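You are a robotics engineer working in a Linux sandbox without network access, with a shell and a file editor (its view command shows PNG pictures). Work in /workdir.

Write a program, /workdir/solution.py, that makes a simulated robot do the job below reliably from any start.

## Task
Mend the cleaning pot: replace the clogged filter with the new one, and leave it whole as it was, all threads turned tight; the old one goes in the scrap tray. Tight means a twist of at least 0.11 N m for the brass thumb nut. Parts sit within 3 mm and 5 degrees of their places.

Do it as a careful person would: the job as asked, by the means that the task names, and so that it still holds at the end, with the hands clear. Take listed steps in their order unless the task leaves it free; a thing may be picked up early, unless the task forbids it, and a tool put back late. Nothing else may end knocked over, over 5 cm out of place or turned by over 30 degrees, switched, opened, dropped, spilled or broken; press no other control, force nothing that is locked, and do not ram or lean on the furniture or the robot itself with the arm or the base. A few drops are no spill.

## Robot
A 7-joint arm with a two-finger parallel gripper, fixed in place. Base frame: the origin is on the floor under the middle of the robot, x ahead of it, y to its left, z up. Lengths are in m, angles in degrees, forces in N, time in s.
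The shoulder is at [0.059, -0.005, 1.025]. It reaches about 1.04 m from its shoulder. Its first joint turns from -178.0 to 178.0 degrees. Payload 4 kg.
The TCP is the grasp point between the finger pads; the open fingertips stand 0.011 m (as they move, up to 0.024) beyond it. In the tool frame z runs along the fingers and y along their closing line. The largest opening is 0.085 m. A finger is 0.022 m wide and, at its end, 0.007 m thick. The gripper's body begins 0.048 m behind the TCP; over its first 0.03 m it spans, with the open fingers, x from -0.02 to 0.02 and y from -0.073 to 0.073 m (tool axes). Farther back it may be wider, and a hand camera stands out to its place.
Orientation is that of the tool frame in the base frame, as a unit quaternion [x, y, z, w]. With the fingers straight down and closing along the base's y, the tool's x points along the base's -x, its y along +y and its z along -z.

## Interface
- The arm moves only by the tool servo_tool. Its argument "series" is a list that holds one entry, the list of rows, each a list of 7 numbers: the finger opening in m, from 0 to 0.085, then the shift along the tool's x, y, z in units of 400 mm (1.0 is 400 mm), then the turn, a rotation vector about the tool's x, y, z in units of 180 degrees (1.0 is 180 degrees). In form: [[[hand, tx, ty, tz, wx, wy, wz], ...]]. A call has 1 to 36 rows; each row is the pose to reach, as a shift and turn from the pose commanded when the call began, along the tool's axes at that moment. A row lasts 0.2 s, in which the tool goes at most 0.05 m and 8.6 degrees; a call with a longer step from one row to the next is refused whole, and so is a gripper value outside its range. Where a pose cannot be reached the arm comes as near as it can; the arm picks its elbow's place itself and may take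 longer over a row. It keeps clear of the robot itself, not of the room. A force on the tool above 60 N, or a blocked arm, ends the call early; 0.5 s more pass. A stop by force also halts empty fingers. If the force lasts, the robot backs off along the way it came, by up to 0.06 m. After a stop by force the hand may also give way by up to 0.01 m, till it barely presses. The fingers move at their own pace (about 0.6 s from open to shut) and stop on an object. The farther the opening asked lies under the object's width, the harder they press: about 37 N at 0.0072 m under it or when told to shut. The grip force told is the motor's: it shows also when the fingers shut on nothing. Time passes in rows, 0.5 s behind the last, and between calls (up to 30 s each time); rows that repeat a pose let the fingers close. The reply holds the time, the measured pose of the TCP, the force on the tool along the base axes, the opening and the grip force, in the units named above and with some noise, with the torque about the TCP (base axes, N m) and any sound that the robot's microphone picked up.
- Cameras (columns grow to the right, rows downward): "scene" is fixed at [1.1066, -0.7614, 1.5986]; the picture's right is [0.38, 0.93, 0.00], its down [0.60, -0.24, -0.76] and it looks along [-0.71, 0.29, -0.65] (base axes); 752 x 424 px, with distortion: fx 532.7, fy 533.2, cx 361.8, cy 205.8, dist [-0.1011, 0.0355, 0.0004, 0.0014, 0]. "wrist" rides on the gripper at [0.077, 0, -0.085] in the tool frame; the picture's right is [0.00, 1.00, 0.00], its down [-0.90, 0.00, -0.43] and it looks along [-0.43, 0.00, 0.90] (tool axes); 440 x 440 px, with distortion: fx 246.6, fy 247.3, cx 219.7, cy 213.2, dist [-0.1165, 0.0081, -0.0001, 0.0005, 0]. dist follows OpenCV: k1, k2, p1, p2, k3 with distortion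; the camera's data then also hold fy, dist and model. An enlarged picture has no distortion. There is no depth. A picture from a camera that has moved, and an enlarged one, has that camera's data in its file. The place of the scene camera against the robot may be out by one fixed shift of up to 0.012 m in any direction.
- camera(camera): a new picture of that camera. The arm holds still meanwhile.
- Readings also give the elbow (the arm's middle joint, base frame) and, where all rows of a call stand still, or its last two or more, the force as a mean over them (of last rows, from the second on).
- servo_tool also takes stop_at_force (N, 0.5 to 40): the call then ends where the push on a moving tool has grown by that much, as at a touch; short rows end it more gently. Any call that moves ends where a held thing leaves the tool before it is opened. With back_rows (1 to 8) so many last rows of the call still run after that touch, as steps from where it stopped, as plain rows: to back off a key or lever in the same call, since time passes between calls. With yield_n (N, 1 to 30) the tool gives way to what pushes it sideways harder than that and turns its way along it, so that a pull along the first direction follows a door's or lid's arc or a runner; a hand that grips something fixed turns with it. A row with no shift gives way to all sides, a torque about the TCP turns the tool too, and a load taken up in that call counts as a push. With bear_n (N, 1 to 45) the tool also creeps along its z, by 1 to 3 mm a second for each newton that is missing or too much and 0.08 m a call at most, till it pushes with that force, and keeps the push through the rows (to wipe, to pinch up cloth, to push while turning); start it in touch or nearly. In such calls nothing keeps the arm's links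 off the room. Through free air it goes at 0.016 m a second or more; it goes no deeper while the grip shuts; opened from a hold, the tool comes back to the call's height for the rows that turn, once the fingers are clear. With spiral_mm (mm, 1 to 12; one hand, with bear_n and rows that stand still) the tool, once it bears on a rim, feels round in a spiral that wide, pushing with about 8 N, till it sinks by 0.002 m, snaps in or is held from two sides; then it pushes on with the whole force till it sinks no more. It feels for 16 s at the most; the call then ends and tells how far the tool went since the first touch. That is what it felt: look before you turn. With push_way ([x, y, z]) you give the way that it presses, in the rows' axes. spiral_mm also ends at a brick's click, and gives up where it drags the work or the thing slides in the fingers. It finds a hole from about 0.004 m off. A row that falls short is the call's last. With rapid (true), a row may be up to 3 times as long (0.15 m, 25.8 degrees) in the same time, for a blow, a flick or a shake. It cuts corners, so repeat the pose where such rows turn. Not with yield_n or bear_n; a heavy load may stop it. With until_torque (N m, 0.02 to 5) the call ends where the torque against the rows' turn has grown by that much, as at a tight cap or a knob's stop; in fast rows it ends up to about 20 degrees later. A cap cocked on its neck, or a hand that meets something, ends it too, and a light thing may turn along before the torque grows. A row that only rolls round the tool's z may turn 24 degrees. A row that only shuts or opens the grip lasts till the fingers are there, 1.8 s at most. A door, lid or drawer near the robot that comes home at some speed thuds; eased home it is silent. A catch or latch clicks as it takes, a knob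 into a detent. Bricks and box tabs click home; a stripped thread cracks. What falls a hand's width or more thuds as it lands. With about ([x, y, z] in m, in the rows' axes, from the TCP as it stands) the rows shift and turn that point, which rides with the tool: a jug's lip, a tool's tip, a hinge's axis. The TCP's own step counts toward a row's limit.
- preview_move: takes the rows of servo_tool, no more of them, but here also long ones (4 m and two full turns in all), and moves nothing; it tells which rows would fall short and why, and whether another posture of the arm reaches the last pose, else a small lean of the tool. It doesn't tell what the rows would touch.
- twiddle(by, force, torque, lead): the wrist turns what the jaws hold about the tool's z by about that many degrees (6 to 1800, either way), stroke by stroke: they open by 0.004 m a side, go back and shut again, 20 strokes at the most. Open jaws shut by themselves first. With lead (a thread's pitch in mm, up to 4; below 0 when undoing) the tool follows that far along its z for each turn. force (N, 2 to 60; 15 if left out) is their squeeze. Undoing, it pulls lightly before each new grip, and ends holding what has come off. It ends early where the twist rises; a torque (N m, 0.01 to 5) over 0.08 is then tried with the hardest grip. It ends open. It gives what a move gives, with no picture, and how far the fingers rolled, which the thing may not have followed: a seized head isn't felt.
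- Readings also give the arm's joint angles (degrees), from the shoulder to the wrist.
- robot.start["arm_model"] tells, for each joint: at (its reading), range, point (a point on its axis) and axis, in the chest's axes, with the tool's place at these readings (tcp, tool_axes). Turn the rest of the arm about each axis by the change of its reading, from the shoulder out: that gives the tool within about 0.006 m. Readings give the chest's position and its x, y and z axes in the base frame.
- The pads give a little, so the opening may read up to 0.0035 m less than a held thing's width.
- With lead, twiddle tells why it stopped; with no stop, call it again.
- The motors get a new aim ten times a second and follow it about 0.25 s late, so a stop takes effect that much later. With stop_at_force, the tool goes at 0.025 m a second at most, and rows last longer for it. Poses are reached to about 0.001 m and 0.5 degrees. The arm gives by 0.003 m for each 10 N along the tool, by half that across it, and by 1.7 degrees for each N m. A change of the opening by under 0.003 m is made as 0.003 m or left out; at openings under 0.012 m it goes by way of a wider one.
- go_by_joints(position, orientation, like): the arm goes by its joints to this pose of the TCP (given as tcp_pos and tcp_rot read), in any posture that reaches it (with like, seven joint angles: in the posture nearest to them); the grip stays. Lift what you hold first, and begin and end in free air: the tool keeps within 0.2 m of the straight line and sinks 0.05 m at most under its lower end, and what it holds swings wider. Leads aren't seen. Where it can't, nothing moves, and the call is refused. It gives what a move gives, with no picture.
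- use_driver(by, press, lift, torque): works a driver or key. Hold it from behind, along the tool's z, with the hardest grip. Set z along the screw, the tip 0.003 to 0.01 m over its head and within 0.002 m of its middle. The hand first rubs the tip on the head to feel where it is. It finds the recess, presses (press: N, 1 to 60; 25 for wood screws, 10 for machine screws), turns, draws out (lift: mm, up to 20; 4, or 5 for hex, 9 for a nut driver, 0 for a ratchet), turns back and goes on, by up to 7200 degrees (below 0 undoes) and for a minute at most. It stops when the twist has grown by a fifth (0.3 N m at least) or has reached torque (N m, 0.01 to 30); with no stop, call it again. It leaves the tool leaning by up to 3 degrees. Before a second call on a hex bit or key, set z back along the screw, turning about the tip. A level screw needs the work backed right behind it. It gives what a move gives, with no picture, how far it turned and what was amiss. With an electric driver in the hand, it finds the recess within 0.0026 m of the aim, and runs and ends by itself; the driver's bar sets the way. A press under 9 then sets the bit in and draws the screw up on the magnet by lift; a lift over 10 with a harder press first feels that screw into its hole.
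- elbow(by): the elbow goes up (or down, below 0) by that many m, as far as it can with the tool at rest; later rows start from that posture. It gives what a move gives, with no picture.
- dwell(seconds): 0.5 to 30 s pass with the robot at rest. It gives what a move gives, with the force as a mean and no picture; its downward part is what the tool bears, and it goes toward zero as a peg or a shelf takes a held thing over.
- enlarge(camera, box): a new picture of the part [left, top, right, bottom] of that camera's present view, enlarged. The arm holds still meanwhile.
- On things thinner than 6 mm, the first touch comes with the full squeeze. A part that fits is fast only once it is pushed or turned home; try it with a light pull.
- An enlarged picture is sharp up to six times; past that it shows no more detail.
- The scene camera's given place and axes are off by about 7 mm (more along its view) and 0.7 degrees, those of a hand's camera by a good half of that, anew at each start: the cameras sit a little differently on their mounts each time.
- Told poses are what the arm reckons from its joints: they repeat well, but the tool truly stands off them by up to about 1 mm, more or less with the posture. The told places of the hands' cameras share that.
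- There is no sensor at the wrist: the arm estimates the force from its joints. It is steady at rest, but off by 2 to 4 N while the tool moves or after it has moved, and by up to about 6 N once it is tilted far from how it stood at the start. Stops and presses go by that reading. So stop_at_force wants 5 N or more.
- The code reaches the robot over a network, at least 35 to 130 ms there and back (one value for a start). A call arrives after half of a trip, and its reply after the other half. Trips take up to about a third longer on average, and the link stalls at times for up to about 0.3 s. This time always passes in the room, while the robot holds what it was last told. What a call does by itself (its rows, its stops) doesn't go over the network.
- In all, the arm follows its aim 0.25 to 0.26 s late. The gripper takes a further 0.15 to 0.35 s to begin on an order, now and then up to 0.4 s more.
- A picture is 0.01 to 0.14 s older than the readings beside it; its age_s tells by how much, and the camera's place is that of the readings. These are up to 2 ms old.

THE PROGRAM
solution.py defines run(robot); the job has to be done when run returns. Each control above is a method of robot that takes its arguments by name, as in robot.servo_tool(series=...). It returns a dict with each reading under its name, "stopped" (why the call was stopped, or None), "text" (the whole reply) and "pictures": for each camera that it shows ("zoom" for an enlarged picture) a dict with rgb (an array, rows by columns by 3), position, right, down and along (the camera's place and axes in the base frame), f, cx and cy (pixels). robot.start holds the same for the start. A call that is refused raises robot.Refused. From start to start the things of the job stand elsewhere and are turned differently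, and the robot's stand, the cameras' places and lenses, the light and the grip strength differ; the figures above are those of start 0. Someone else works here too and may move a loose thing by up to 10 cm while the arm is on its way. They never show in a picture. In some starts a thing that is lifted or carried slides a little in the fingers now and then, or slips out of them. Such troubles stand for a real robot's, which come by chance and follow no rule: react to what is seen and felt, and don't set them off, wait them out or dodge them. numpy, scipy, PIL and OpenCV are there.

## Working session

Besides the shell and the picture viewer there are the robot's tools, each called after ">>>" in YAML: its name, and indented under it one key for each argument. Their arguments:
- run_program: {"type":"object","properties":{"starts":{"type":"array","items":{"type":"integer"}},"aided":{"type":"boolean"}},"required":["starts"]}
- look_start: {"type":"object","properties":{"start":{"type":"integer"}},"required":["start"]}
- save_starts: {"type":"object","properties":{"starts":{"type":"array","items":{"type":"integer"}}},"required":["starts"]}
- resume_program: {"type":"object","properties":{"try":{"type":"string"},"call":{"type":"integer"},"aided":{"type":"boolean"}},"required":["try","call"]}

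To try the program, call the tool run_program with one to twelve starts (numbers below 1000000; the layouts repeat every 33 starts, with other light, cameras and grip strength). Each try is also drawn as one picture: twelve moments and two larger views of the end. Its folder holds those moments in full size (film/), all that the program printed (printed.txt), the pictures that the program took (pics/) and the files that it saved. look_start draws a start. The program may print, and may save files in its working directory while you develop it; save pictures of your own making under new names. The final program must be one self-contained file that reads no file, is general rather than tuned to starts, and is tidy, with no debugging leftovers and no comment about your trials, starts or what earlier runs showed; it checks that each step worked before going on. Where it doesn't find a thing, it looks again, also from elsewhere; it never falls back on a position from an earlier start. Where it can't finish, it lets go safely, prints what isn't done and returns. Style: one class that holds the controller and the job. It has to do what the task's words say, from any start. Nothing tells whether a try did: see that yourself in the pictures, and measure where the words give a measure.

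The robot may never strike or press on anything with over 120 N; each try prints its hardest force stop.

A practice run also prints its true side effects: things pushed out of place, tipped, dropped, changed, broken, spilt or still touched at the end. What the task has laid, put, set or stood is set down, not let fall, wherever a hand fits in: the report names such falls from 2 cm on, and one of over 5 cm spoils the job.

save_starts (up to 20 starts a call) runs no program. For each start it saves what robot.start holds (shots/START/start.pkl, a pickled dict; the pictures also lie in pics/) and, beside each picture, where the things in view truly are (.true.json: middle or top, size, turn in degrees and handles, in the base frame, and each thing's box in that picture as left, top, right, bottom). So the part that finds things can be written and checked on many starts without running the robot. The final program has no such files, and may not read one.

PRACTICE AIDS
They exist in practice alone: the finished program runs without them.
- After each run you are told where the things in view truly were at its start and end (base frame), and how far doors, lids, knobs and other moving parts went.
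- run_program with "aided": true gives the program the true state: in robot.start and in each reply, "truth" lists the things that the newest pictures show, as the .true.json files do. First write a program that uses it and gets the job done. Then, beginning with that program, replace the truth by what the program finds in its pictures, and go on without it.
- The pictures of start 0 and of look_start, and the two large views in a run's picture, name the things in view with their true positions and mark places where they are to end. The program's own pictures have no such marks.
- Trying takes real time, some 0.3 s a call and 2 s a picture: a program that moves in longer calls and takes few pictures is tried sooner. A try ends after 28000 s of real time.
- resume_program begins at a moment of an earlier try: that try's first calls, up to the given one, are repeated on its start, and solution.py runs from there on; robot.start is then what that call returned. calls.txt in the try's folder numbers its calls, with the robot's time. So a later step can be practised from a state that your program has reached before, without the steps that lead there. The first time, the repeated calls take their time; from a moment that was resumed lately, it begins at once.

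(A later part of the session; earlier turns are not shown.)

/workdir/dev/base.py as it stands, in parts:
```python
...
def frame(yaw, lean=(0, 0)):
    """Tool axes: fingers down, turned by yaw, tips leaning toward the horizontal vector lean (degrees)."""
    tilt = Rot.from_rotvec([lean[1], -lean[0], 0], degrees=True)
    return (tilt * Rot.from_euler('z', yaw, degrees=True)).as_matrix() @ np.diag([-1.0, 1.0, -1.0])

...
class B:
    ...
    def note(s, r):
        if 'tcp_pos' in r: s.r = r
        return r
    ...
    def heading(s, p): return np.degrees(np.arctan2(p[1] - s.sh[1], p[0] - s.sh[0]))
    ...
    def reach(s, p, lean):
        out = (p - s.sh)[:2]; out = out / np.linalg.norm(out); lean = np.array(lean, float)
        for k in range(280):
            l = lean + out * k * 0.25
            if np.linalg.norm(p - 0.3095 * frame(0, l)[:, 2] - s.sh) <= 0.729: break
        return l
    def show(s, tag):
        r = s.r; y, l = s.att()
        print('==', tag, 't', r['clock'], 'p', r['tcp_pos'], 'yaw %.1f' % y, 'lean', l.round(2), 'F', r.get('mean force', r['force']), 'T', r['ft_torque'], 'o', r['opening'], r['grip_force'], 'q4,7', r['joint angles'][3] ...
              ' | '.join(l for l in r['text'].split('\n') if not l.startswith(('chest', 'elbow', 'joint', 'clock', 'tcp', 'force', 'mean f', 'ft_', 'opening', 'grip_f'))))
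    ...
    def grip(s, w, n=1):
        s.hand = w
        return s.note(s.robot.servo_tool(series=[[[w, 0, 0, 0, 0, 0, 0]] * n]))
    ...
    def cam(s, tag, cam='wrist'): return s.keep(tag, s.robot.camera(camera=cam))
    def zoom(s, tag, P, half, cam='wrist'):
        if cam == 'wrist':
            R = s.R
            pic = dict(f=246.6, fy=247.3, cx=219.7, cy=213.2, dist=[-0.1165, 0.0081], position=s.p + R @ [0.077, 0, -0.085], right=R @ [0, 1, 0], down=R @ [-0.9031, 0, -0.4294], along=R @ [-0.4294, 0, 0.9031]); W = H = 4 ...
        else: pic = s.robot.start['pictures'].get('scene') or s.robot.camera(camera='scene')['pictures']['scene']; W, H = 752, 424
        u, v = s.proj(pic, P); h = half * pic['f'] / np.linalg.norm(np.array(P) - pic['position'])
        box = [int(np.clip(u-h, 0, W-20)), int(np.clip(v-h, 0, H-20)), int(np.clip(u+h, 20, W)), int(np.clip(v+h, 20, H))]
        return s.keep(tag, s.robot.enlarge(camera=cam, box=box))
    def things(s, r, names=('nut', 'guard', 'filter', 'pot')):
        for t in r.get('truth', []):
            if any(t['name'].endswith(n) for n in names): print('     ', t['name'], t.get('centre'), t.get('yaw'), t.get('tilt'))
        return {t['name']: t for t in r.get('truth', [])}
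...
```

```bash
cd /workdir && mkdir -p src && cat > src/head.py <<'E'
"""Mend the cleaning pot: nut off, guard off, clogged filter to the tray, new filter, guard and nut on."""
from collections import namedtuple

import cv2
import numpy as np
from scipy.optimize import least_squares
from scipy.spatial.transform import Rotation

# A round edge of a thing, in m along its axis from its base. low < high is a cylinder's outline,
# low == high a whole flat ring, and low None the far half of a rim alone.
Drum = namedtuple('Drum', 'tone radius low high')
# seat: the base's height when fitted on the pot; grasp: the TCP's height over the base;
# outline: the edges that find the part; face: those that still show between the fingers.
Part = namedtuple('Part', 'name radius height seat grasp outline face')
Sighting = namedtuple('Sighting', 'base axis quality picture points pixels normals')

UP = np.array([0.0, 0.0, 1.0])
TABLE_HEIGHT = 0.74
LID = (Drum('dark', 0.0408, None, 0.0845),)
STUD_TOP = 0.127
KNURL = (Drum('brass', 0.0128, 0.005, 0.016),)
CAGE = (Drum('blue', 0.0181, 0.0, 0.029), Drum('dark', 0.0035, 0.03, 0.03))
CAP = (Drum('any', 0.013, 0.026, 0.026), Drum('dark', 0.0035, 0.026, 0.026))
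NUT = Part('thumb nut', 0.0128, 0.016, 0.118, 0.0265, KNURL, KNURL)
GUARD = Part('guard', 0.0181, 0.030, 0.088, 0.033, CAGE, CAGE)
NEW = Part('new filter', 0.013, 0.026, 0.088, 0.032, CAP, CAP)
OLD = Part('clogged filter', 0.013, 0.026, 0.088, 0.032, CAP, CAP)
E
cat > src/vision.py <<'E'
    # ------------------------------------------------------------------ pictures

    def camera_pose(self, picture, mount=None):
        """Place and axes of the camera, with the learnt error of the hand camera's mount taken out."""
        axes = np.column_stack([picture['right'], picture['down'], picture['along']])
        if picture['camera'] == 'scene':
            return np.array(picture['position']), axes
        mount = self.mount if mount is None else mount
        return picture['position'] + axes @ mount[:3], axes @ Rotation.from_rotvec(mount[3:]).as_matrix()

    def project(self, picture, points, mount=None):
        eye, axes = self.camera_pose(picture, mount)
        rays = (points - eye) @ axes
        x, y = np.moveaxis(rays[..., :2] / np.maximum(rays[..., 2:], 1e-3), -1, 0)
        if 'dist' in picture:
            k1, k2, p1, p2, _ = picture['dist']
            r2 = np.minimum(x * x + y * y, 3.0)
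            gain = 1 + k1 * r2 + k2 * r2 * r2
            x, y = (x * gain + 2 * p1 * x * y + p2 * (r2 + 2 * x * x),
                    y * gain + p1 * (r2 + 2 * y * y) + 2 * p2 * x * y)
        return np.stack([x * picture['f'] + picture['cx'], y * picture.get('fy', picture['f']) + picture['cy']], -1)

    @staticmethod
    def tone(picture, name):
        """The picture as one channel in which a clear edge of that tone is a step of about 1."""
        tones = picture.setdefault('tones', {})
        if name not in tones:
            red, green, blue = cv2.split(cv2.GaussianBlur(picture['rgb'].astype(np.float32), (0, 0), 0.8))
            if name == 'brass':
                tones[name] = np.clip((red - blue) / (red + blue + 20), 0, 0.6) / 0.08
            elif name == 'blue':
                tones[name] = np.clip((blue - red) / (red + blue + 20), 0, 0.5) / 0.06
            else:
                tones[name] = -np.log((red + green + blue) / 3 + 20) / (0.12 if name == 'dark' else 0.04)
        return tones[name]

    @staticmethod
    def sample(image, pixels):
        pixels = pixels.astype(np.float32)
        return cv2.remap(image, pixels[..., 0], pixels[..., 1], cv2.INTER_LINEAR, borderMode=cv2.BORDER_REPLICATE)

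    # ------------------------------------------------------------------ exact places from edges

    def contour(self, picture, shape, base, axis):
        """Tones, points (from the base) and outward picture normals of the shape's edges that face the camera."""
        view = self.camera_pose(picture)[0] - base
        rise = view @ axis
        ahead = view - rise * axis
        distance = np.linalg.norm(ahead)
        ahead = ahead / distance
        aside = np.cross(axis, ahead)
        circle = np.radians(np.arange(-177.5, 180, 5.0))
        edges = []
        for tone, radius, low, high in shape:
            graze = np.arccos(min(radius / distance, 1.0))
            near = np.abs(circle) < graze
            if low == high:
                arcs = [(circle, high, 0)] if (rise > high) == (high > 0) else []
            elif low is None:
                arcs = [(circle[~near], high, 0)]
            else:
                arcs = [(circle[near != (rise > high)], high, 0), (circle[near != (rise < low)], low, 0)]
                if distance > radius:
                    arcs += [([-graze, graze], height, 1) for height in np.linspace(low, high, 12)[1:-1]]
            for angles, height, straight in arcs:
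                for angle in angles:
                    out = np.cos(angle) * ahead + np.sin(angle) * aside
                    along = axis if straight else np.cos(angle) * aside - np.sin(angle) * ahead
                    edges.append((tone, radius * out + height * axis, along, out))
        tones, points, along, out = map(np.array, zip(*edges))
        pixels = self.project(picture, base + points)
        normals = (self.project(picture, base + points + 1e-4 * along) - pixels)[:, ::-1] * [1, -1]
        normals /= np.linalg.norm(normals, axis=1, keepdims=True)
        outward = np.sum(normals * (self.project(picture, base + points + 1e-4 * out) - pixels), 1)
        return tones, points, normals * np.sign(outward)[:, None]

    def steps(self, picture, tones, pixels, across):
        """How far each point's tone falls between pixels - across and pixels + across."""
        fall = np.zeros(pixels.shape[:2])
        for name in set(tones):
            rows, image = tones == name, self.tone(picture, name)
            step = (self.sample(image, pixels[rows] - across[rows, None])
                    - self.sample(image, pixels[rows] + across[rows, None]))
            fall[rows] = np.abs(step) if name == 'any' else step
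        return fall

    def scale(self, picture, point):
        """Pixels to the metre at that point."""
        eye, axes = self.camera_pose(picture)
        return picture['f'] / ((point - eye) @ axes[:, 2])

    def sweep(self, picture, shape, base, axis, reach):
        """The best match of the shape within reach of base at the same height, as (score, base)."""
        tones, points, normals = self.contour(picture, shape, base, axis)
        cell = max(0.0008, reach / 20)
        shifts = self.grid([0, 0], reach, cell).reshape(-1, 2) @ np.eye(2, 3)
        pixels = self.project(picture, base + points[:, None] + shifts)
        across = normals * max(1.0, 0.7 * cell * self.scale(picture, base + points.mean(0)))
        fall = self.steps(picture, tones, pixels, across)
        skew = np.abs(self.steps(picture, tones, pixels, across[:, ::-1] * [1, -1]))
        score = np.mean(fall / (np.abs(fall) + 2 * skew + 1), axis=0)
        return score.max(), base + shifts[score.argmax()]

    def fit(self, picture, shape, base, axis=UP, reach=0.012, lift=0.0, tilt=0.0):
        """Lay the shape on the picture's edges. lift (m) and tilt (degrees) say how unsure those are."""
        base = self.sweep(picture, shape, base, axis, reach)[1]
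        spread = np.array([0.01, 0.01, lift] + [np.radians(tilt)] * 3)
        total = np.zeros(6)
        for window in (0.002, 0.0015, 0.001, 0.0008, 0.0006, 0.0006):
            tones, points, normals = self.contour(picture, shape, base, axis)
            scale = self.scale(picture, base + points.mean(0))
            pixels = self.project(picture, base + points)
            offsets = np.linspace(-1.5, 1.5, 41) * window * scale
            fall = self.steps(picture, tones, pixels[:, None] + normals[:, None] * offsets[:, None], normals * 1.5)
            crest = (fall[:, 1:-1] >= fall[:, :-2]) & (fall[:, 1:-1] > fall[:, 2:])
            rank = crest * np.sqrt(np.maximum(fall[:, 1:-1], 0)) * np.exp(-(offsets[1:-1] / window / scale) ** 2)
            best, rows = rank.argmax(1) + 1, np.arange(len(points))
            found = (rank.max(1) > 0) & (fall[rows, best] > 0.7)
            miss = offsets[best] / scale
            weight = found / (1 + (2.5 * miss / window) ** 2) / 0.0005 ** 2
            moves = [np.tile(unit, (len(points), 1)) for unit in np.eye(3)]
            moves += [np.cross(unit, points) for unit in np.eye(3)]
            slope = np.column_stack([np.sum((self.project(picture, base + points + 1e-4 * move) - pixels) * normals, 1)
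                                     for move in moves]) / (1e-4 * scale) * spread
            change = np.linalg.solve(slope.T * weight @ slope + np.eye(6), slope.T @ (weight * miss) - total)
            total += change
            base = base + (change * spread)[:3]
            axis = Rotation.from_rotvec((change * spread)[3:]).apply(axis)
        good = found & (np.abs(miss) < 0.0005)
        return Sighting(base, axis, good.mean(), picture, points[good],
                        (pixels + normals * offsets[best, None])[good], normals[good])

    def learn_mount(self, sightings):
        """Find the hand camera's mount error and the pot's place from views of the unmoved pot."""
        def misfit(values):
            base = np.array([*values[6:], self.table])
            misses = [np.sum((self.project(seen.picture, base + seen.points, values[:6]) - seen.pixels)
                             * seen.normals, 1) / self.scale(seen.picture, base + 0.11 * UP) for seen in sightings]
            return np.concatenate([np.concatenate(misses) / 0.001, values[:3] / 0.004, values[3:6] / 0.006])

        result = least_squares(misfit, np.r_[self.mount, sightings[-1].base[:2]], x_scale=0.001)
        self.mount, self.pot = result.x[:6], np.array([*result.x[6:], self.table])
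        return 0.001 * np.sqrt(np.mean(result.fun ** 2))

    @staticmethod
    def stack(*parts):
        """The edges of the pot's lid and of these parts fitted on it."""
        return LID + tuple(Drum(tone, radius, low + part.seat, high + part.seat)
                           for part in parts for tone, radius, low, high in part.outline[:1])

    @staticmethod
    def grid(centre, half, cell=0.002):
        ticks = np.arange(-round(half / cell), round(half / cell) + 1) * cell
        return np.stack(np.meshgrid(centre[0] + ticks, centre[1] + ticks), -1)
E
cat > dev/t0.py <<'E'
import pickle, time, sys, json, glob
from PIL import Image
exec(open('/workdir/src/head.py').read() + '\nclass V:\n    table=0.74; mount=np.zeros(6)\n' + open('/workdir/src/vision.py').read())
np.set_printoptions(suppress=True, precision=2, linewidth=200)
def load(run):
    L = pickle.load(open(f'/workdir/runs/{run}/log.pkl', 'rb'))
    for e in L:
        e['pic']['camera'] = 'scene' if e['pic']['rgb'].shape[1] == 752 else 'wrist'
        e['T'] = {t['name']: t for t in e['truth'] or []}
    return L
def draw(v, s, shape, im=None):
    im = s.picture['rgb'].copy() if im is None else im
    t, P, N = v.contour(s.picture, shape, s.base, s.axis)
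    for u in v.project(s.picture, s.base + P): cv2.circle(im, tuple(np.round(u).astype(int).tolist()), 1, (255, 0, 0), -1)
    for u in s.pixels: cv2.circle(im, tuple(np.round(u).astype(int).tolist()), 1, (0, 255, 0), -1)
    return im
def sheet(ims, cols, size=440, out='/workdir/pics/s.png'):
    W = Image.new('RGB', (cols * size, (len(ims) + cols - 1) // cols * size))
    for j, a in enumerate(ims):
        im = Image.fromarray(a); k = size / max(im.size)
        W.paste(im.resize((int(im.size[0] * k), int(im.size[1] * k)), Image.LANCZOS), (j % cols * size, j // cols * size))
    W.save(out)
if __name__ == '__main__':
  ims = []
  for i in (1, 2, 9, 21, 28, 14):
    L = load(f'011_start{i}'); v = V(); T = L[0]['T']; ax = np.array([*T['blue filter guard']['centre'][:2], 0.74]); shape = v.stack(GUARD, NUT)
    t0 = time.time()
    S = [v.fit(e['pic'], shape, ax, reach=0.02, lift=0.01, tilt=1) for e in L if e['tag'] in ('c0', 'c1', 'c2')]
    print(i, [(((s.base - ax) * 1000).round(1).tolist(), round(s.quality, 2)) for s in S], '%.2fs' % (time.time() - t0))
    ims += [draw(v, S[1], shape)]
    S = [s._replace(points=Rotation.align_vectors([UP], [s.axis])[0].apply(s.points)) for s in S]
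    rms = v.learn_mount(S); print('   rms', round(rms * 1000, 2), 'mount', v.mount[:3] * 1000, np.degrees(v.mount[3:]), 'pot', (v.pot - ax) * 1000)
    f = np.array([*T['new filter']['centre'][:2], 0.74]); s = v.fit(L[-1]['pic'], CAP, f, reach=0.025); print('   fil', (s.base - f) * 1000, s.quality, (v.fit(L[-1]['pic'], CAP, f, lift=0.02).base - f) * 1000)
    ims += [draw(v, s, CAP)]
    if i in (1, 14):
        L = load(f'012_start{i}')
        for e in L:
            tag = e['tag']; p = np.array(e['r']['tcp_pos']); part = {'nut': NUT, 'guard': GUARD, 'old': OLD, 'filter': NEW}.get(tag.split('_')[0])
            if tag.split('_')[-1] in ('held', 'low', 'over', 'down', 'grip'):
                b = p - part.grasp * UP; s = v.fit(e['pic'], part.face, b, reach=0.008, lift=0.005); s2 = v.fit(e['pic'], part.face, b, reach=0.008, lift=0.005, tilt=10)
                R = Rotation.from_quat(e['r']['tcp_rot']).as_matrix()
                print('     ', tag, 'inhand', (s.base - b) @ R * 1000, round(s.quality, 2), 'free', (s2.base - b) @ R * 1000, np.degrees(s2.axis @ R)[:2], round(s2.quality, 2), end=' ')
                sl = v.fit(e['pic'], LID, v.pot); print('lid', (sl.base - v.pot) * 1000, round(sl.quality, 2))
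                if i == 14 and tag in ('nut_held', 'guard_over', 'filter_over', 'old_held', 'nut_over', 'guard_low'): ims.append(draw(v, sl, LID, draw(v, s, part.face)))
  sheet(ims, 5, 400)
E
python dev/t0.py
```

```text
1 [([6.5, 2.7, -2.9], np.float64(0.84)), ([-4.2, 5.3, -3.1], np.float64(0.84)), ([3.0, -7.0, -2.7], np.float64(0.84))] 0.19s
   rms 0.24 mount [ 4.7   0.58 -2.76] [-0.09  0.44  0.2 ] pot [ 0.28 -0.31  0.  ]
   fil [ 0.75 -0.65  0.  ] 0.9513888888888888 [ 0.9  -0.89  0.91]
      nut_held inhand [0.89 0.13 3.08] 0.86 free [1.13 0.21 2.93] [-0.81 -0.5 ] 0.85 lid [-2.61  0.61  0.  ] 0.7
      nut_low inhand [ 3.44 -0.23  2.37] 0.74 free [4.39 0.89 1.21] [-1.45 -7.32] 0.91 lid [12.54 18.03  0.  ] 0.05
      guard_grip inhand [-1.91  0.53 -1.56] 0.74 free [-1.63  0.82 -1.57] [-0.96 -0.84] 0.73 lid [-2.16  0.34  0.  ] 0.31
      guard_held inhand [-2.26  0.5  -0.96] 0.96 free [-1.99  0.77 -0.96] [-0.69 -0.63] 0.97 lid [-1.77  0.39  0.  ] 0.62
      guard_low inhand [-1.35 -0.01 -1.3 ] 0.76 free [-1.28  0.18 -1.05] [-0.68 -0.47] 0.81 lid [6.4 1.6 0. ] 0.0
      old_grip inhand [-2.04  0.57 -0.72] 0.72 free [-3.61  1.    0.17] [ 2.41 -0.59] 0.65 lid [-2.14  0.33  0.  ] 0.52
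      old_held inhand [-6.35  0.49  4.25] 0.98 free [-6.47  0.58  4.31] [0.03 0.01] 0.98 lid [-1.5   0.51  0.  ] 0.69
      filter_low inhand [-5.32 -0.72  2.51] 0.96 free [-10.79  -1.78   3.46] [10.11  2.33] 0.83 lid [ 12. -12.   0.] 0.0
      filter_over inhand [-4.62  0.49  3.41] 0.97 free [-4.68  0.79  3.46] [-0.06 -0.59] 0.98 lid [-1.86  0.39  0.  ] 0.71
      filter_down inhand [-4.68  0.47  3.84] 0.99 free [-4.48  0.6   3.69] [ 0.2 -0.5] 0.99 lid [-1.81  0.25  0.  ] 0.62
      guard_over inhand [-1.57  0.42 -0.97] 0.96 free [-1.56  0.46 -0.91] [-0.43  0.  ] 0.96 lid [-1.61  0.43  0.  ] 0.52
      guard_down inhand [-1.    0.25 -1.57] 0.75 free [-0.93  0.52 -1.58] [-0.61 -0.7 ] 0.74 lid [-1.75  0.35  0.  ] 0.44
      nut_over inhand [2.07 0.48 0.7 ] 1.0 free [1.43 0.43 1.01] [ 2.64 -0.06] 1.0 lid [-1.34  0.51  0.  ] 0.65
      nut_down inhand [2.7  0.71 0.02] 1.0 free [2.06 0.83 0.39] [ 2.46 -0.67] 1.0 lid [-1.72  0.32  0.  ] 0.71
2 [([-6.0, 2.0, 0.6], np.float64(0.84)), ([-0.5, -5.7, 0.6], np.float64(0.85)), ([2.7, 5.5, 0.4], np.float64(0.85))] 0.15s
   rms 0.21 mount [-1.87 -3.86 -1.24] [ 0.05 -0.44 -0.17] pot [ 0.23 -0.07  0.  ]
   fil [0.06 0.58 0.  ] 0.8958333333333334 [0.29 0.14 1.62]
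9 [([-9.4, 4.7, -8.6], np.float64(0.85)), ([-2.3, -9.5, -8.9], np.float64(0.82)), ([6.8, 9.1, -9.1], np.float64(0.82))] 0.15s
   rms 0.26 mount [ -6.05  -2.64 -11.22] [ 0.11 -0.2   0.02] pot [0.31 0.47 0.  ]
   fil [-0.56 -0.39  0.  ] 0.8333333333333334 [-0.22 -0.8   1.66]
21 [([-1.4, -2.8, -3.0], np.float64(0.82)), ([2.6, -0.3, -2.8], np.float64(0.85)), ([-2.8, 1.5, -2.7], np.float64(0.85))] 0.14s
   rms 0.17 mount [-1.38  2.31 -1.75] [-0.15 -0.16 -0.07] pot [-0.37  0.13  0.  ]
   fil [-0.19  0.45  0.  ] 0.9861111111111112 [-0.09  0.33  0.75]
28 [([-1.3, 3.2, -6.3], np.float64(0.85)), ([-2.1, -0.1, -6.3], np.float64(0.86)), ([2.4, 1.4, -6.8], np.float64(0.83))] 0.14s
   rms 0.23 mount [ 1.88 -0.11 -6.87] [-0.14 -0.26 -0.19] pot [-0.3  1.   0. ]
   fil [-0.61  0.25  0.  ] 0.9722222222222222 [-0.47  0.03  1.48]
14 [([3.8, 6.0, -4.0], np.float64(0.85)), ([-6.4, 2.6, -3.5], np.float64(0.85)), ([5.2, -4.4, -3.9], np.float64(0.87))] 0.15s
   rms 0.21 mount [ 5.57 -1.34 -4.92] [ 0.11  0.02 -0.07] pot [0.15 0.06 0.  ]
   fil [-0.74  0.02  0.  ] 0.9930555555555556 [-0.6  -0.23  0.88]
      nut_held inhand [-1.24 -0.69  0.28] 0.98 free [-0.69 -1.09 -0.34] [-0.35  3.28] 0.97 lid [-0.46 -0.42  0.  ] 0.77
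      nut_low inhand [ 0.46  1.01 -0.25] 0.85 free [-0.41  1.03  0.49] [ 1.89 -1.03] 0.84 lid [ 5.6 11.2  0. ] 0.0
      guard_grip inhand [-0.26  0.23 -0.49] 0.78 free [-0.23  0.3  -0.37] [-0.24 -0.38] 0.78 lid [ 0.36 -0.3   0.  ] 0.46
      guard_held inhand [-0.83  0.3   0.21] 0.97 free [-0.87  0.32  0.16] [-0.26 -0.17] 0.97 lid [ 0.33 -0.37  0.  ] 0.67
      guard_low inhand [-1.03  0.4   0.41] 0.95 free [-0.92  0.47  0.63] [-0.37 -0.34] 0.93 lid [ 11.2 -10.4   0. ] 0.0
      old_grip inhand [-4.52  0.13  3.26] 0.78 free [-6.09  0.51  3.37] [ 3.61 -0.66] 0.62 lid [-0.19 -0.1   0.  ] 0.56
      old_held inhand [-3.7   0.4   2.67] 0.98 free [-5.08  0.26  3.95] [0.58 0.09] 0.96 lid [ 0.28 -0.39  0.  ] 0.79
      filter_low inhand [-1.06  0.35  0.71] 0.85 free [-1.56  0.13  1.77] [-1.36  0.12] 0.95 lid [16.17 12.87  0.  ] 0.05
      filter_over inhand [-6.02  0.26  3.85] 0.98 free [-6.94  0.16  4.47] [0.99 0.13] 0.99 lid [ 0.02 -0.26  0.  ] 0.73
      filter_down inhand [-5.41  0.5   2.74] 0.97 free [-7.14  0.25  4.21] [1.08 0.21] 0.99 lid [-0.01 -0.42  0.  ] 0.62
      guard_over inhand [-0.9   0.06 -1.19] 0.98 free [-0.66  0.04 -1.03] [-0.81  0.09] 0.98 lid [ 0.23 -0.42  0.  ] 0.5
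      guard_down inhand [-0.71  0.43 -1.03] 0.8 free [-0.64  0.35 -0.98] [-0.48  0.02] 0.79 lid [ 0.96 -0.42  0.  ] 0.46
      nut_over inhand [-2.    0.42 -0.49] 0.96 free [-3.08  0.44  0.12] [ 3.62 -0.37] 0.95 lid [-0.12 -0.41  0.  ] 0.75
      nut_down inhand [-1.58 -0.02 -0.89] 0.96 free [-2.39 -0.18 -0.45] [3.29 0.73] 0.96 lid [-0.22 -0.13  0.  ] 0.56
```

View /workdir/pics/s.png

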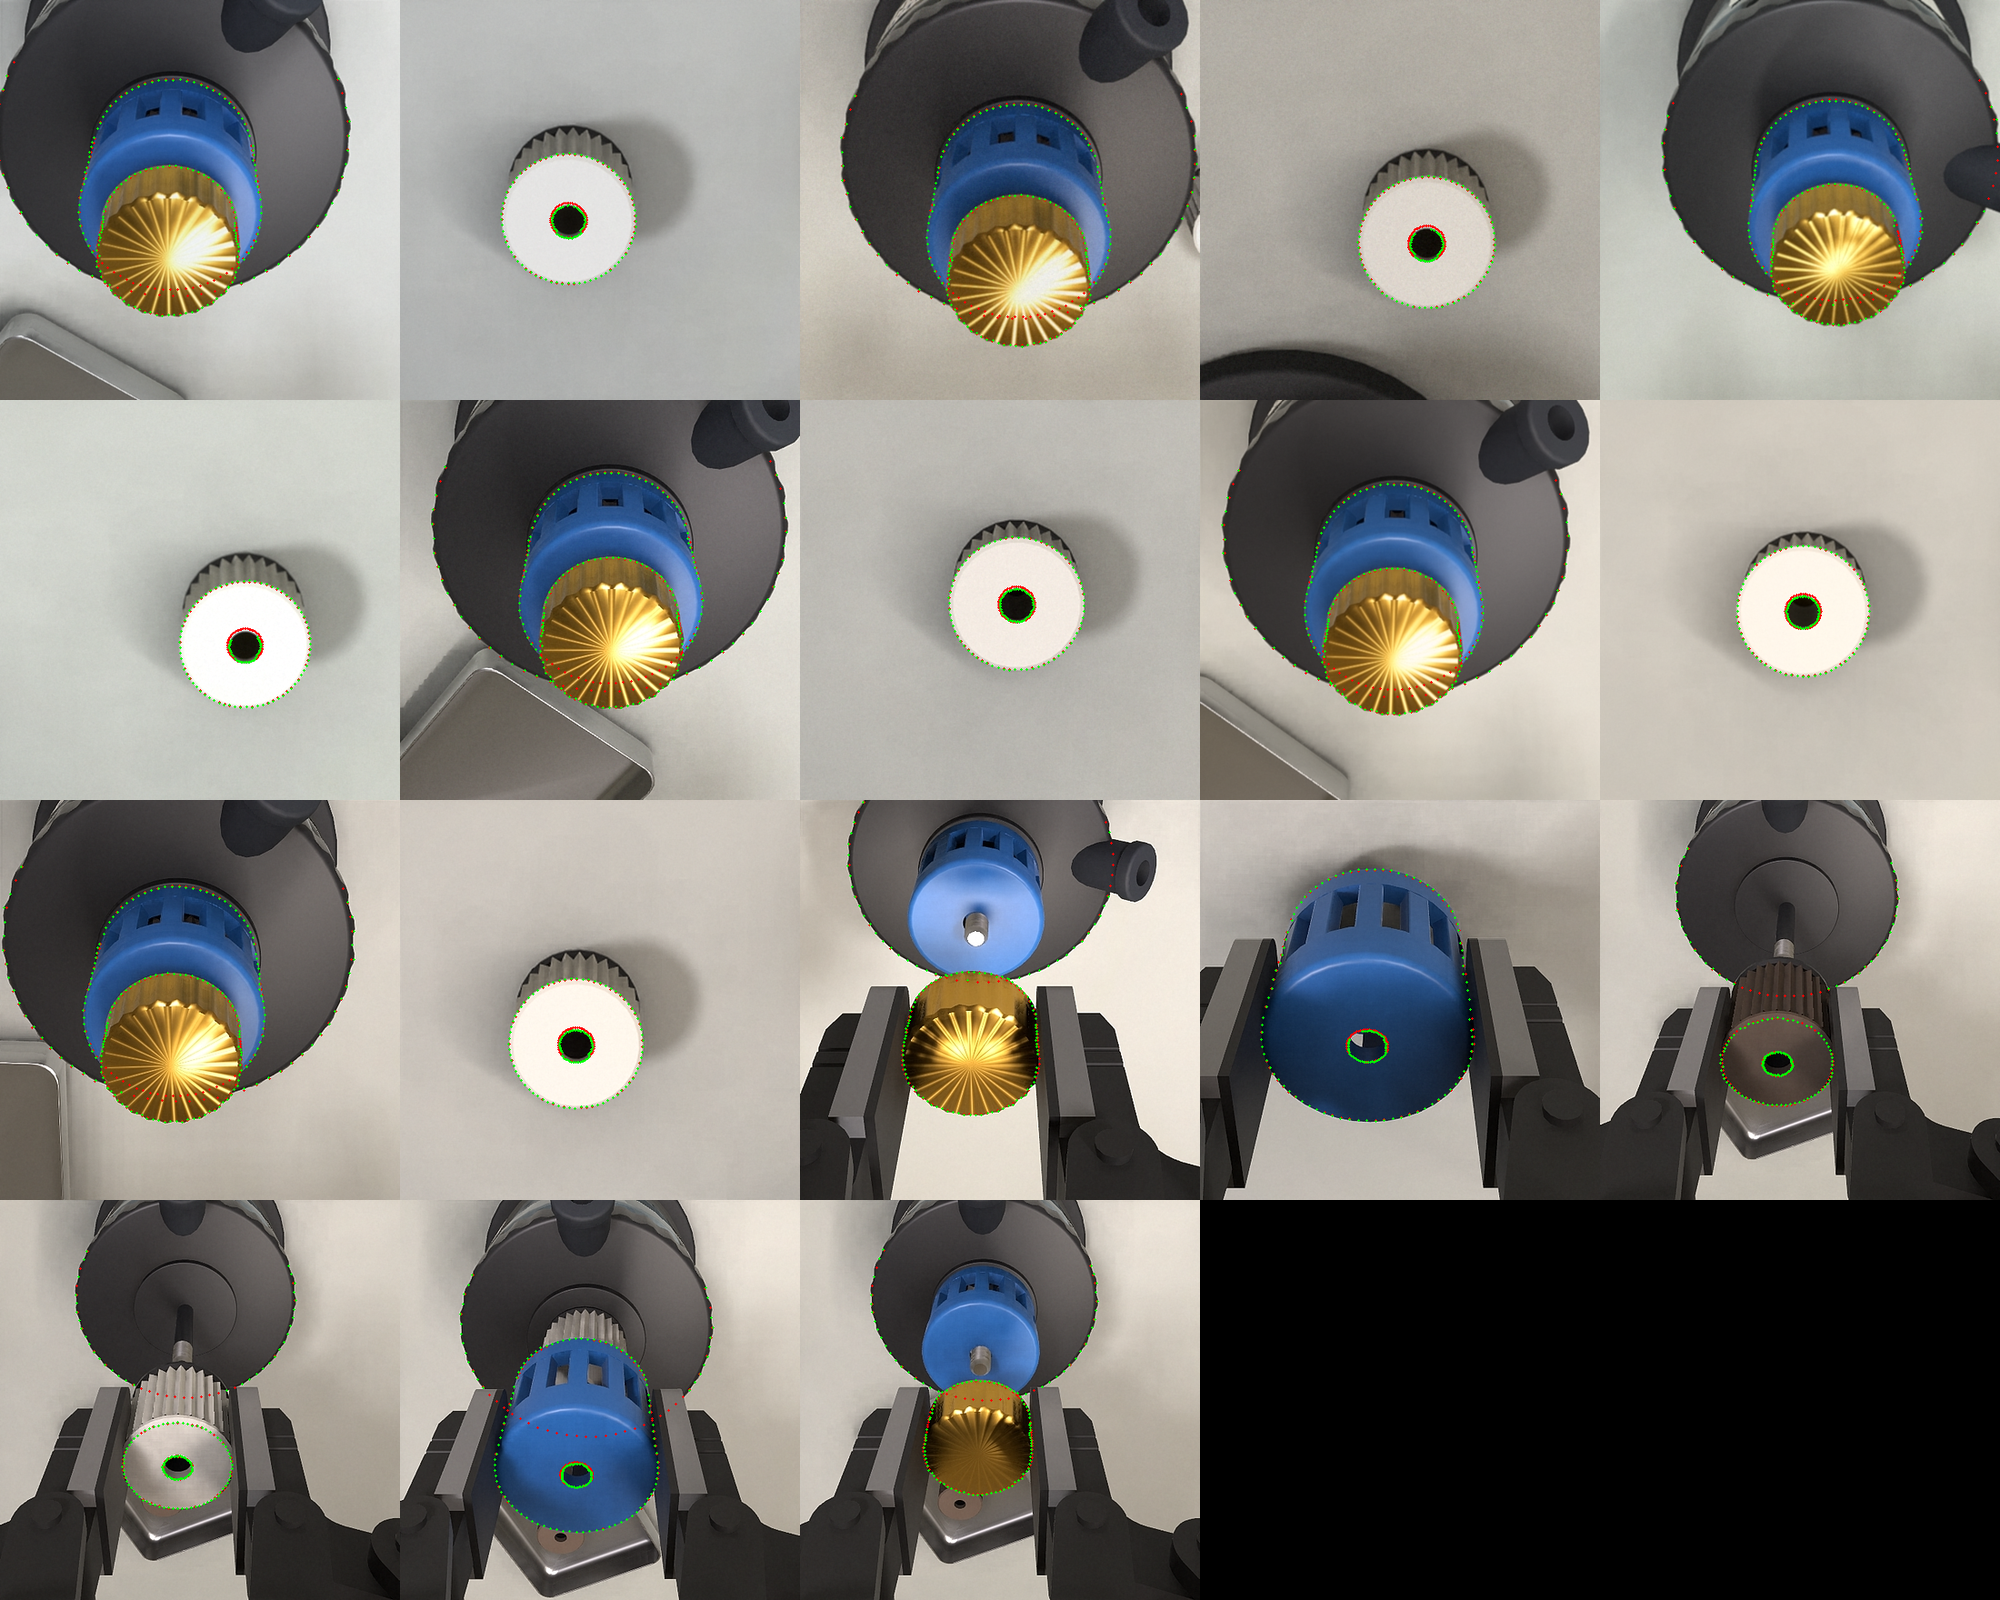

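```bash
cd /workdir && cat > dev/e9.py <<'E'
def run(robot):
    import sys; o = sys.stdout; sys.stdout = open('log.txt', 'w', buffering=1)
    try: job(robot)
    finally: sys.stdout = o
def job(robot):
    b = B(robot)
    T = {t['name']: t for t in robot.start['truth']}
    ax = np.array(T['brass thumb nut']['centre'][:2])
    y = b.heading(ax) + 180
    out = (ax - b.sh[:2]) / np.linalg.norm(ax - b.sh[:2])
    b.move([*(ax - 0.05 * out), 1.02], y, hand=0.05, hold=2)
    T.update(b.things(b.cam('high'))); ax = np.array(T['brass thumb nut']['centre'][:2])
    b.zoom('p', [*ax, 0.84], 0.055)
    for z, dy in ((0.935, -110), (0.935, 0), (0.935, 110), (0.8845, 110), (0.8845, 0), (0.8845, -110)):
        b.move([*ax, z], y + dy, hold=2, step=0.02); b.zoom('p', [*ax, 0.845], 0.05)
    b.move([*ax, 0.935], y - 110)
    fil = np.array(T['new filter']['centre'][:2]); out = (fil - b.sh[:2]) / np.linalg.norm(fil - b.sh[:2])
    yf = b.heading(fil) + 180
    b.move([*(fil - 0.04 * out), 0.935], yf, hold=2)
    T.update(b.things(b.cam('fwide'))); fil = np.array(T['new filter']['centre'][:2])
    lean = b.reach(np.array([*fil, 0.79]), (0, 0))
    b.zoom('f', [*fil, 0.76], 0.035)
    g = np.array([*fil, 0.757]) - 0.015 * frame(0, lean)[:, 2]
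    b.move([*g[:2], 0.935], yf, lean)
    for dz in (0.08, 0.035, 0.0):
        b.move(g + [0, 0, dz], yf, lean, hold=2, step=0.02); b.zoom('f', [*fil, 0.76], 0.035)
    b.grip(0.0, 2); b.show('grip'); b.things(b.zoom('fgrip', [*fil, 0.76], 0.035), ('filter',))
    b.move([*g[:2], 0.935], yf, lean); b.show('up')
    for k in range(6):
        q = np.array([0.05, -0.48]) if k % 2 == 0 else np.array([0.42, -0.42])
        b.move([*q, 0.935], b.heading(q) + 180, hold=1); b.show('carry')
        t = b.things(b.zoom('carry', b.p - [0, 0, 0.015], 0.04), ()).get('new filter')
        if t: print('      inhand', ((np.array(t['centre']) - b.p) @ b.R * 1000).round(1), t['tilt'])
        if b.r['opening'] < 0.01: break
    q = np.array([0.15, -0.40]) if np.linalg.norm(ax - [0.15, -0.40]) > 0.17 else np.array([0.0, -0.40])
    b.move([*q, 0.92]); b.grip(0.05, 2); b.note(robot.dwell(seconds=4)); b.show('drop')
    T.update(b.things(b.cam('dscene', 'scene'), ('filter',))); f = np.array(T['new filter']['centre'])
    if f[2] > 0.7:
        out = (f[:2] - b.sh[:2]) / np.linalg.norm(f[:2] - b.sh[:2])
        b.move([*(f[:2] - 0.04 * out), 0.935], b.heading(f) + 180, hold=2); b.things(b.cam('dwide'), ('filter',)); b.zoom('dzoom', f, 0.04)
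E
cat dev/base.py dev/e9.py > solution.py
```

```text
(no output)
```

>>> run_program:
  starts: [0,3,4,5,6,7,8,10,11,12,15,16]
  aided: true

```text
start 0: the program ran to its end; ended at 63 s after 46 calls; force stops 0; side effects: none; picture: runs/014_start0/film.png
truly, at the start (base frame, m): cleaning pot middle [0.335, -0.637, 0.803], turned -129.0 degrees; new filter middle [0.464, -0.644, 0.753], turned -75.0 degrees; blue filter guard middle [0.333, -0.64, 0.843], turned -129.0 degrees; brass thumb nut middle [0.333, -0.64, 0.866], turned -129.0 degrees; scrap tray top [0.171, -0.611, 0.744], turned 172.0 degrees
truly, at the end (base frame, m): cleaning pot middle [0.335, -0.637, 0.803], turned -129.0 degrees; new filter middle [0.333, -0.472, 0.753], turned -44.0 degrees; blue filter guard middle [0.333, -0.64, 0.843], turned -129.0 degrees; brass thumb nut middle [0.333, -0.64, 0.866], turned -129.0 degrees; scrap tray top [0.171, -0.611, 0.744], turned 172.0 degrees; scrap tray middle [0.171, -0.611, 0.749], turned 172.0 degrees

start 3: the program ran to its end; ended at 65 s after 48 calls; force stops 0; side effects: none; picture: runs/014_start3/film.png
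truly, at the start (base frame, m): cleaning pot middle [0.156, -0.368, 0.803], turned 131.0 degrees; new filter middle [0.311, -0.539, 0.753], turned -97.0 degrees; blue filter guard middle [0.153, -0.366, 0.843], turned 131.0 degrees; brass thumb nut middle [0.153, -0.366, 0.866], turned 131.0 degrees; scrap tray top [0.021, -0.528, 0.744], turned -174.0 degrees; scrap tray middle [0.021, -0.528, 0.749], turned -174.0 degrees
truly, at the end (base frame, m): cleaning pot middle [0.156, -0.368, 0.803], turned 131.0 degrees; new filter middle [0.395, -0.419, 0.753], turned -122.0 degrees; blue filter guard middle [0.153, -0.366, 0.843], turned 131.0 degrees; brass thumb nut middle [0.153, -0.366, 0.866], turned 131.0 degrees; scrap tray top [0.021, -0.528, 0.744], turned -174.0 degrees; scrap tray middle [0.021, -0.528, 0.749], turned -174.0 degrees

start 4: the program ran to its end; ended at 69 s after 48 calls; force stops 0; side effects: none; picture: runs/014_start4/film.png
truly, at the start (base frame, m): cleaning pot middle [0.28, -0.663, 0.803], turned 164.0 degrees; new filter middle [0.375, -0.584, 0.753], turned -92.0 degrees; blue filter guard middle [0.276, -0.662, 0.843], turned 164.0 degrees; brass thumb nut middle [0.276, -0.662, 0.866], turned 164.0 degrees; scrap tray top [0.068, -0.587, 0.744], turned -168.0 degrees
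truly, at the end (base frame, m): cleaning pot middle [0.28, -0.663, 0.803], turned 164.0 degrees; new filter middle [0.173, -0.39, 0.753], turned -67.0 degrees; blue filter guard middle [0.276, -0.662, 0.843], turned 164.0 degrees; brass thumb nut middle [0.276, -0.662, 0.866], turned 164.0 degrees; scrap tray top [0.068, -0.587, 0.744], turned -168.0 degrees; scrap tray middle [0.068, -0.587, 0.749], turned -168.0 degrees

start 5: the program ran to its end; ended at 69 s after 48 calls; force stops 0; side effects: none; picture: runs/014_start5/film.png
truly, at the start (base frame, m): cleaning pot middle [0.154, -0.651, 0.803], turned 149.0 degrees; new filter middle [0.344, -0.641, 0.753], turned -99.0 degrees; blue filter guard middle [0.151, -0.65, 0.843], turned 149.0 degrees; brass thumb nut middle [0.151, -0.65, 0.866], turned 149.0 degrees; scrap tray top [0.015, -0.638, 0.744], turned 180.0 degrees
truly, at the end (base frame, m): cleaning pot middle [0.154, -0.651, 0.803], turned 149.0 degrees; new filter middle [0.149, -0.401, 0.753], turned -98.0 degrees; blue filter guard middle [0.151, -0.65, 0.843], turned 149.0 degrees; brass thumb nut middle [0.151, -0.65, 0.866], turned 149.0 degrees; scrap tray top [0.015, -0.638, 0.744], turned 180.0 degrees; scrap tray middle [0.015, -0.638, 0.749], turned 180.0 degrees

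start 6: the program ran to its end; ended at 69 s after 48 calls; force stops 0; side effects: none; picture: runs/014_start6/film.png
truly, at the start (base frame, m): cleaning pot middle [0.282, -0.546, 0.803], turned 180.0 degrees; new filter middle [0.429, -0.655, 0.753], turned -95.0 degrees; blue filter guard middle [0.279, -0.546, 0.843], turned 180.0 degrees; brass thumb nut middle [0.279, -0.546, 0.866], turned 180.0 degrees; scrap tray top [0.12, -0.596, 0.744], turned -174.0 degrees
truly, at the end (base frame, m): cleaning pot middle [0.282, -0.546, 0.803], turned 180.0 degrees; new filter middle [0.149, -0.4, 0.753], turned -85.0 degrees; blue filter guard middle [0.279, -0.546, 0.843], turned 180.0 degrees; brass thumb nut middle [0.279, -0.546, 0.866], turned 180.0 degrees; scrap tray top [0.12, -0.596, 0.744], turned -174.0 degrees; scrap tray middle [0.12, -0.596, 0.749], turned -174.0 degrees

start 7: the program ran to its end; ended at 53 s after 38 calls; force stops 0; side effects: none; picture: runs/014_start7/film.png
truly, at the start (base frame, m): cleaning pot middle [0.174, -0.594, 0.803], turned -159.0 degrees; new filter middle [0.317, -0.643, 0.753], turned -70.0 degrees; blue filter guard middle [0.17, -0.596, 0.843], turned -159.0 degrees; brass thumb nut middle [0.17, -0.596, 0.866], turned -159.0 degrees; clogged filter middle [0.17, -0.596, 0.841], turned -159.0 degrees; scrap tray top [0.01, -0.62, 0.744], turned 161.0 degrees
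truly, at the end (base frame, m): cleaning pot middle [0.174, -0.594, 0.803], turned -159.0 degrees; new filter middle [0.264, -0.667, 0.753], turned -84.0 degrees; blue filter guard middle [0.17, -0.596, 0.843], turned -159.0 degrees; brass thumb nut middle [0.17, -0.596, 0.866], turned -159.0 degrees; clogged filter middle [0.17, -0.596, 0.841], turned -159.0 degrees; scrap tray top [0.01, -0.62, 0.744], turned 161.0 degrees; scrap tray middle [0.01, -0.62, 0.749], turned 161.0 degrees

start 8: the program ran to its end; ended at 69 s after 48 calls; force stops 0; side effects: none; picture: runs/014_start8/film.png
truly, at the start (base frame, m): cleaning pot middle [0.293, -0.647, 0.803], turned 134.0 degrees; new filter middle [0.433, -0.565, 0.753], turned -61.0 degrees; blue filter guard middle [0.291, -0.644, 0.843], turned 134.0 degrees; brass thumb nut middle [0.291, -0.644, 0.866], turned 134.0 degrees; clogged filter middle [0.291, -0.644, 0.841], turned 134.0 degrees; scrap tray top [0.141, -0.555, 0.744], turned 163.0 degrees
truly, at the end (base frame, m): cleaning pot middle [0.293, -0.647, 0.803], turned 134.0 degrees; new filter middle [0.148, -0.399, 0.753], turned -33.0 degrees; blue filter guard middle [0.291, -0.644, 0.843], turned 134.0 degrees; brass thumb nut middle [0.291, -0.644, 0.866], turned 134.0 degrees; clogged filter middle [0.291, -0.644, 0.841], turned 134.0 degrees; scrap tray top [0.141, -0.555, 0.744], turned 163.0 degrees; scrap tray middle [0.141, -0.555, 0.749], turned 163.0 degrees

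start 10: the program ran to its end; ended at 69 s after 48 calls; force stops 0; side effects: none; picture: runs/014_start10/film.png
truly, at the start (base frame, m): cleaning pot middle [0.332, -0.445, 0.803], turned -177.0 degrees; new filter middle [0.354, -0.588, 0.753], turned -95.0 degrees; blue filter guard middle [0.329, -0.445, 0.843], turned -177.0 degrees; brass thumb nut middle [0.329, -0.445, 0.866], turned -177.0 degrees; clogged filter middle [0.329, -0.445, 0.841], turned -177.0 degrees; scrap tray top [0.063, -0.543, 0.744], turned -160.0 degrees
truly, at the end (base frame, m): cleaning pot middle [0.332, -0.445, 0.803], turned -177.0 degrees; new filter middle [0.15, -0.401, 0.753], turned -85.0 degrees; blue filter guard middle [0.329, -0.445, 0.843], turned -177.0 degrees; brass thumb nut middle [0.329, -0.445, 0.866], turned -177.0 degrees; clogged filter middle [0.329, -0.445, 0.841], turned -177.0 degrees; scrap tray top [0.063, -0.543, 0.744], turned -160.0 degrees; scrap tray middle [0.063, -0.543, 0.749], turned -160.0 degrees

start 11: the program ran to its end; ended at 67 s after 48 calls; force stops 0; side effects: none; picture: runs/014_start11/film.png
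truly, at the start (base frame, m): cleaning pot middle [0.248, -0.598, 0.803], turned -107.0 degrees; new filter middle [0.369, -0.529, 0.753], turned -102.0 degrees; blue filter guard middle [0.247, -0.602, 0.843], turned -107.0 degrees; brass thumb nut middle [0.247, -0.602, 0.866], turned -107.0 degrees; clogged filter middle [0.247, -0.602, 0.841], turned -107.0 degrees; scrap tray top [0.061, -0.537, 0.744], turned -161.0 degrees; scrap tray middle [0.061, -0.537, 0.749], turned -161.0 degrees
truly, at the end (base frame, m): cleaning pot middle [0.248, -0.598, 0.803], turned -107.0 degrees; new filter middle [0.149, -0.4, 0.753], turned -71.0 degrees; blue filter guard middle [0.247, -0.602, 0.843], turned -107.0 degrees; brass thumb nut middle [0.247, -0.602, 0.866], turned -107.0 degrees; clogged filter middle [0.247, -0.602, 0.841], turned -107.0 degrees; scrap tray top [0.061, -0.537, 0.744], turned -161.0 degrees; scrap tray middle [0.061, -0.537, 0.749], turned -161.0 degrees

start 12: the program ran to its end; ended at 68 s after 48 calls; force stops 0; side effects: none; picture: runs/014_start12/film.png
truly, at the start (base frame, m): cleaning pot middle [0.164, -0.42, 0.803], turned 119.0 degrees; new filter middle [0.335, -0.557, 0.753], turned -98.0 degrees; blue filter guard middle [0.163, -0.417, 0.843], turned 119.0 degrees; brass thumb nut middle [0.163, -0.417, 0.866], turned 119.0 degrees; clogged filter middle [0.163, -0.417, 0.841], turned 119.0 degrees; scrap tray top [0.021, -0.493, 0.744], turned 178.0 degrees; scrap tray middle [0.021, -0.493, 0.749], turned 178.0 degrees
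truly, at the end (base frame, m): cleaning pot middle [0.164, -0.42, 0.803], turned 119.0 degrees; new filter middle [-0.002, -0.401, 0.753], turned -91.0 degrees; blue filter guard middle [0.163, -0.417, 0.843], turned 119.0 degrees; brass thumb nut middle [0.163, -0.417, 0.866], turned 119.0 degrees; clogged filter middle [0.163, -0.417, 0.841], turned 119.0 degrees; scrap tray top [0.021, -0.493, 0.744], turned 178.0 degrees; scrap tray middle [0.021, -0.493, 0.749], turned 178.0 degrees

start 15: the program ran to its end; ended at 52 s after 38 calls; force stops 0; side effects: none; picture: runs/014_start15/film.png
truly, at the start (base frame, m): cleaning pot middle [0.395, -0.494, 0.803], turned -109.0 degrees; new filter middle [0.385, -0.636, 0.753], turned -87.0 degrees; blue filter guard middle [0.394, -0.498, 0.843], turned -109.0 degrees; brass thumb nut middle [0.394, -0.498, 0.866], turned -109.0 degrees; clogged filter middle [0.394, -0.498, 0.841], turned -109.0 degrees; scrap tray top [0.085, -0.597, 0.744], turned -179.0 degrees
truly, at the end (base frame, m): cleaning pot middle [0.395, -0.494, 0.803], turned -109.0 degrees; new filter middle [0.064, -0.486, 0.753], turned -152.0 degrees; blue filter guard middle [0.394, -0.498, 0.843], turned -109.0 degrees; brass thumb nut middle [0.394, -0.498, 0.866], turned -109.0 degrees; clogged filter middle [0.394, -0.498, 0.841], turned -109.0 degrees; scrap tray top [0.085, -0.597, 0.744], turned -179.0 degrees; scrap tray middle [0.085, -0.597, 0.749], turned -179.0 degrees

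start 16: the program ran to its end; ended at 70 s after 48 calls; force stops 0; side effects: none; picture: runs/014_start16/film.png
truly, at the start (base frame, m): cleaning pot middle [0.2, -0.495, 0.803], turned 172.0 degrees; new filter middle [0.378, -0.57, 0.753], turned -76.0 degrees; blue filter guard middle [0.197, -0.494, 0.843], turned 172.0 degrees; brass thumb nut middle [0.197, -0.494, 0.866], turned 172.0 degrees; scrap tray top [0.069, -0.582, 0.744], turned 175.0 degrees; scrap tray middle [0.069, -0.582, 0.749], turned 175.0 degrees
truly, at the end (base frame, m): cleaning pot middle [0.2, -0.495, 0.803], turned 172.0 degrees; new filter middle [0.001, -0.401, 0.753], turned -59.0 degrees; blue filter guard middle [0.197, -0.494, 0.843], turned 172.0 degrees; brass thumb nut middle [0.197, -0.494, 0.866], turned 172.0 degrees; clogged filter middle [0.197, -0.494, 0.841], turned 172.0 degrees; scrap tray top [0.069, -0.582, 0.744], turned 175.0 degrees; scrap tray middle [0.069, -0.582, 0.749], turned 175.0 degrees
```

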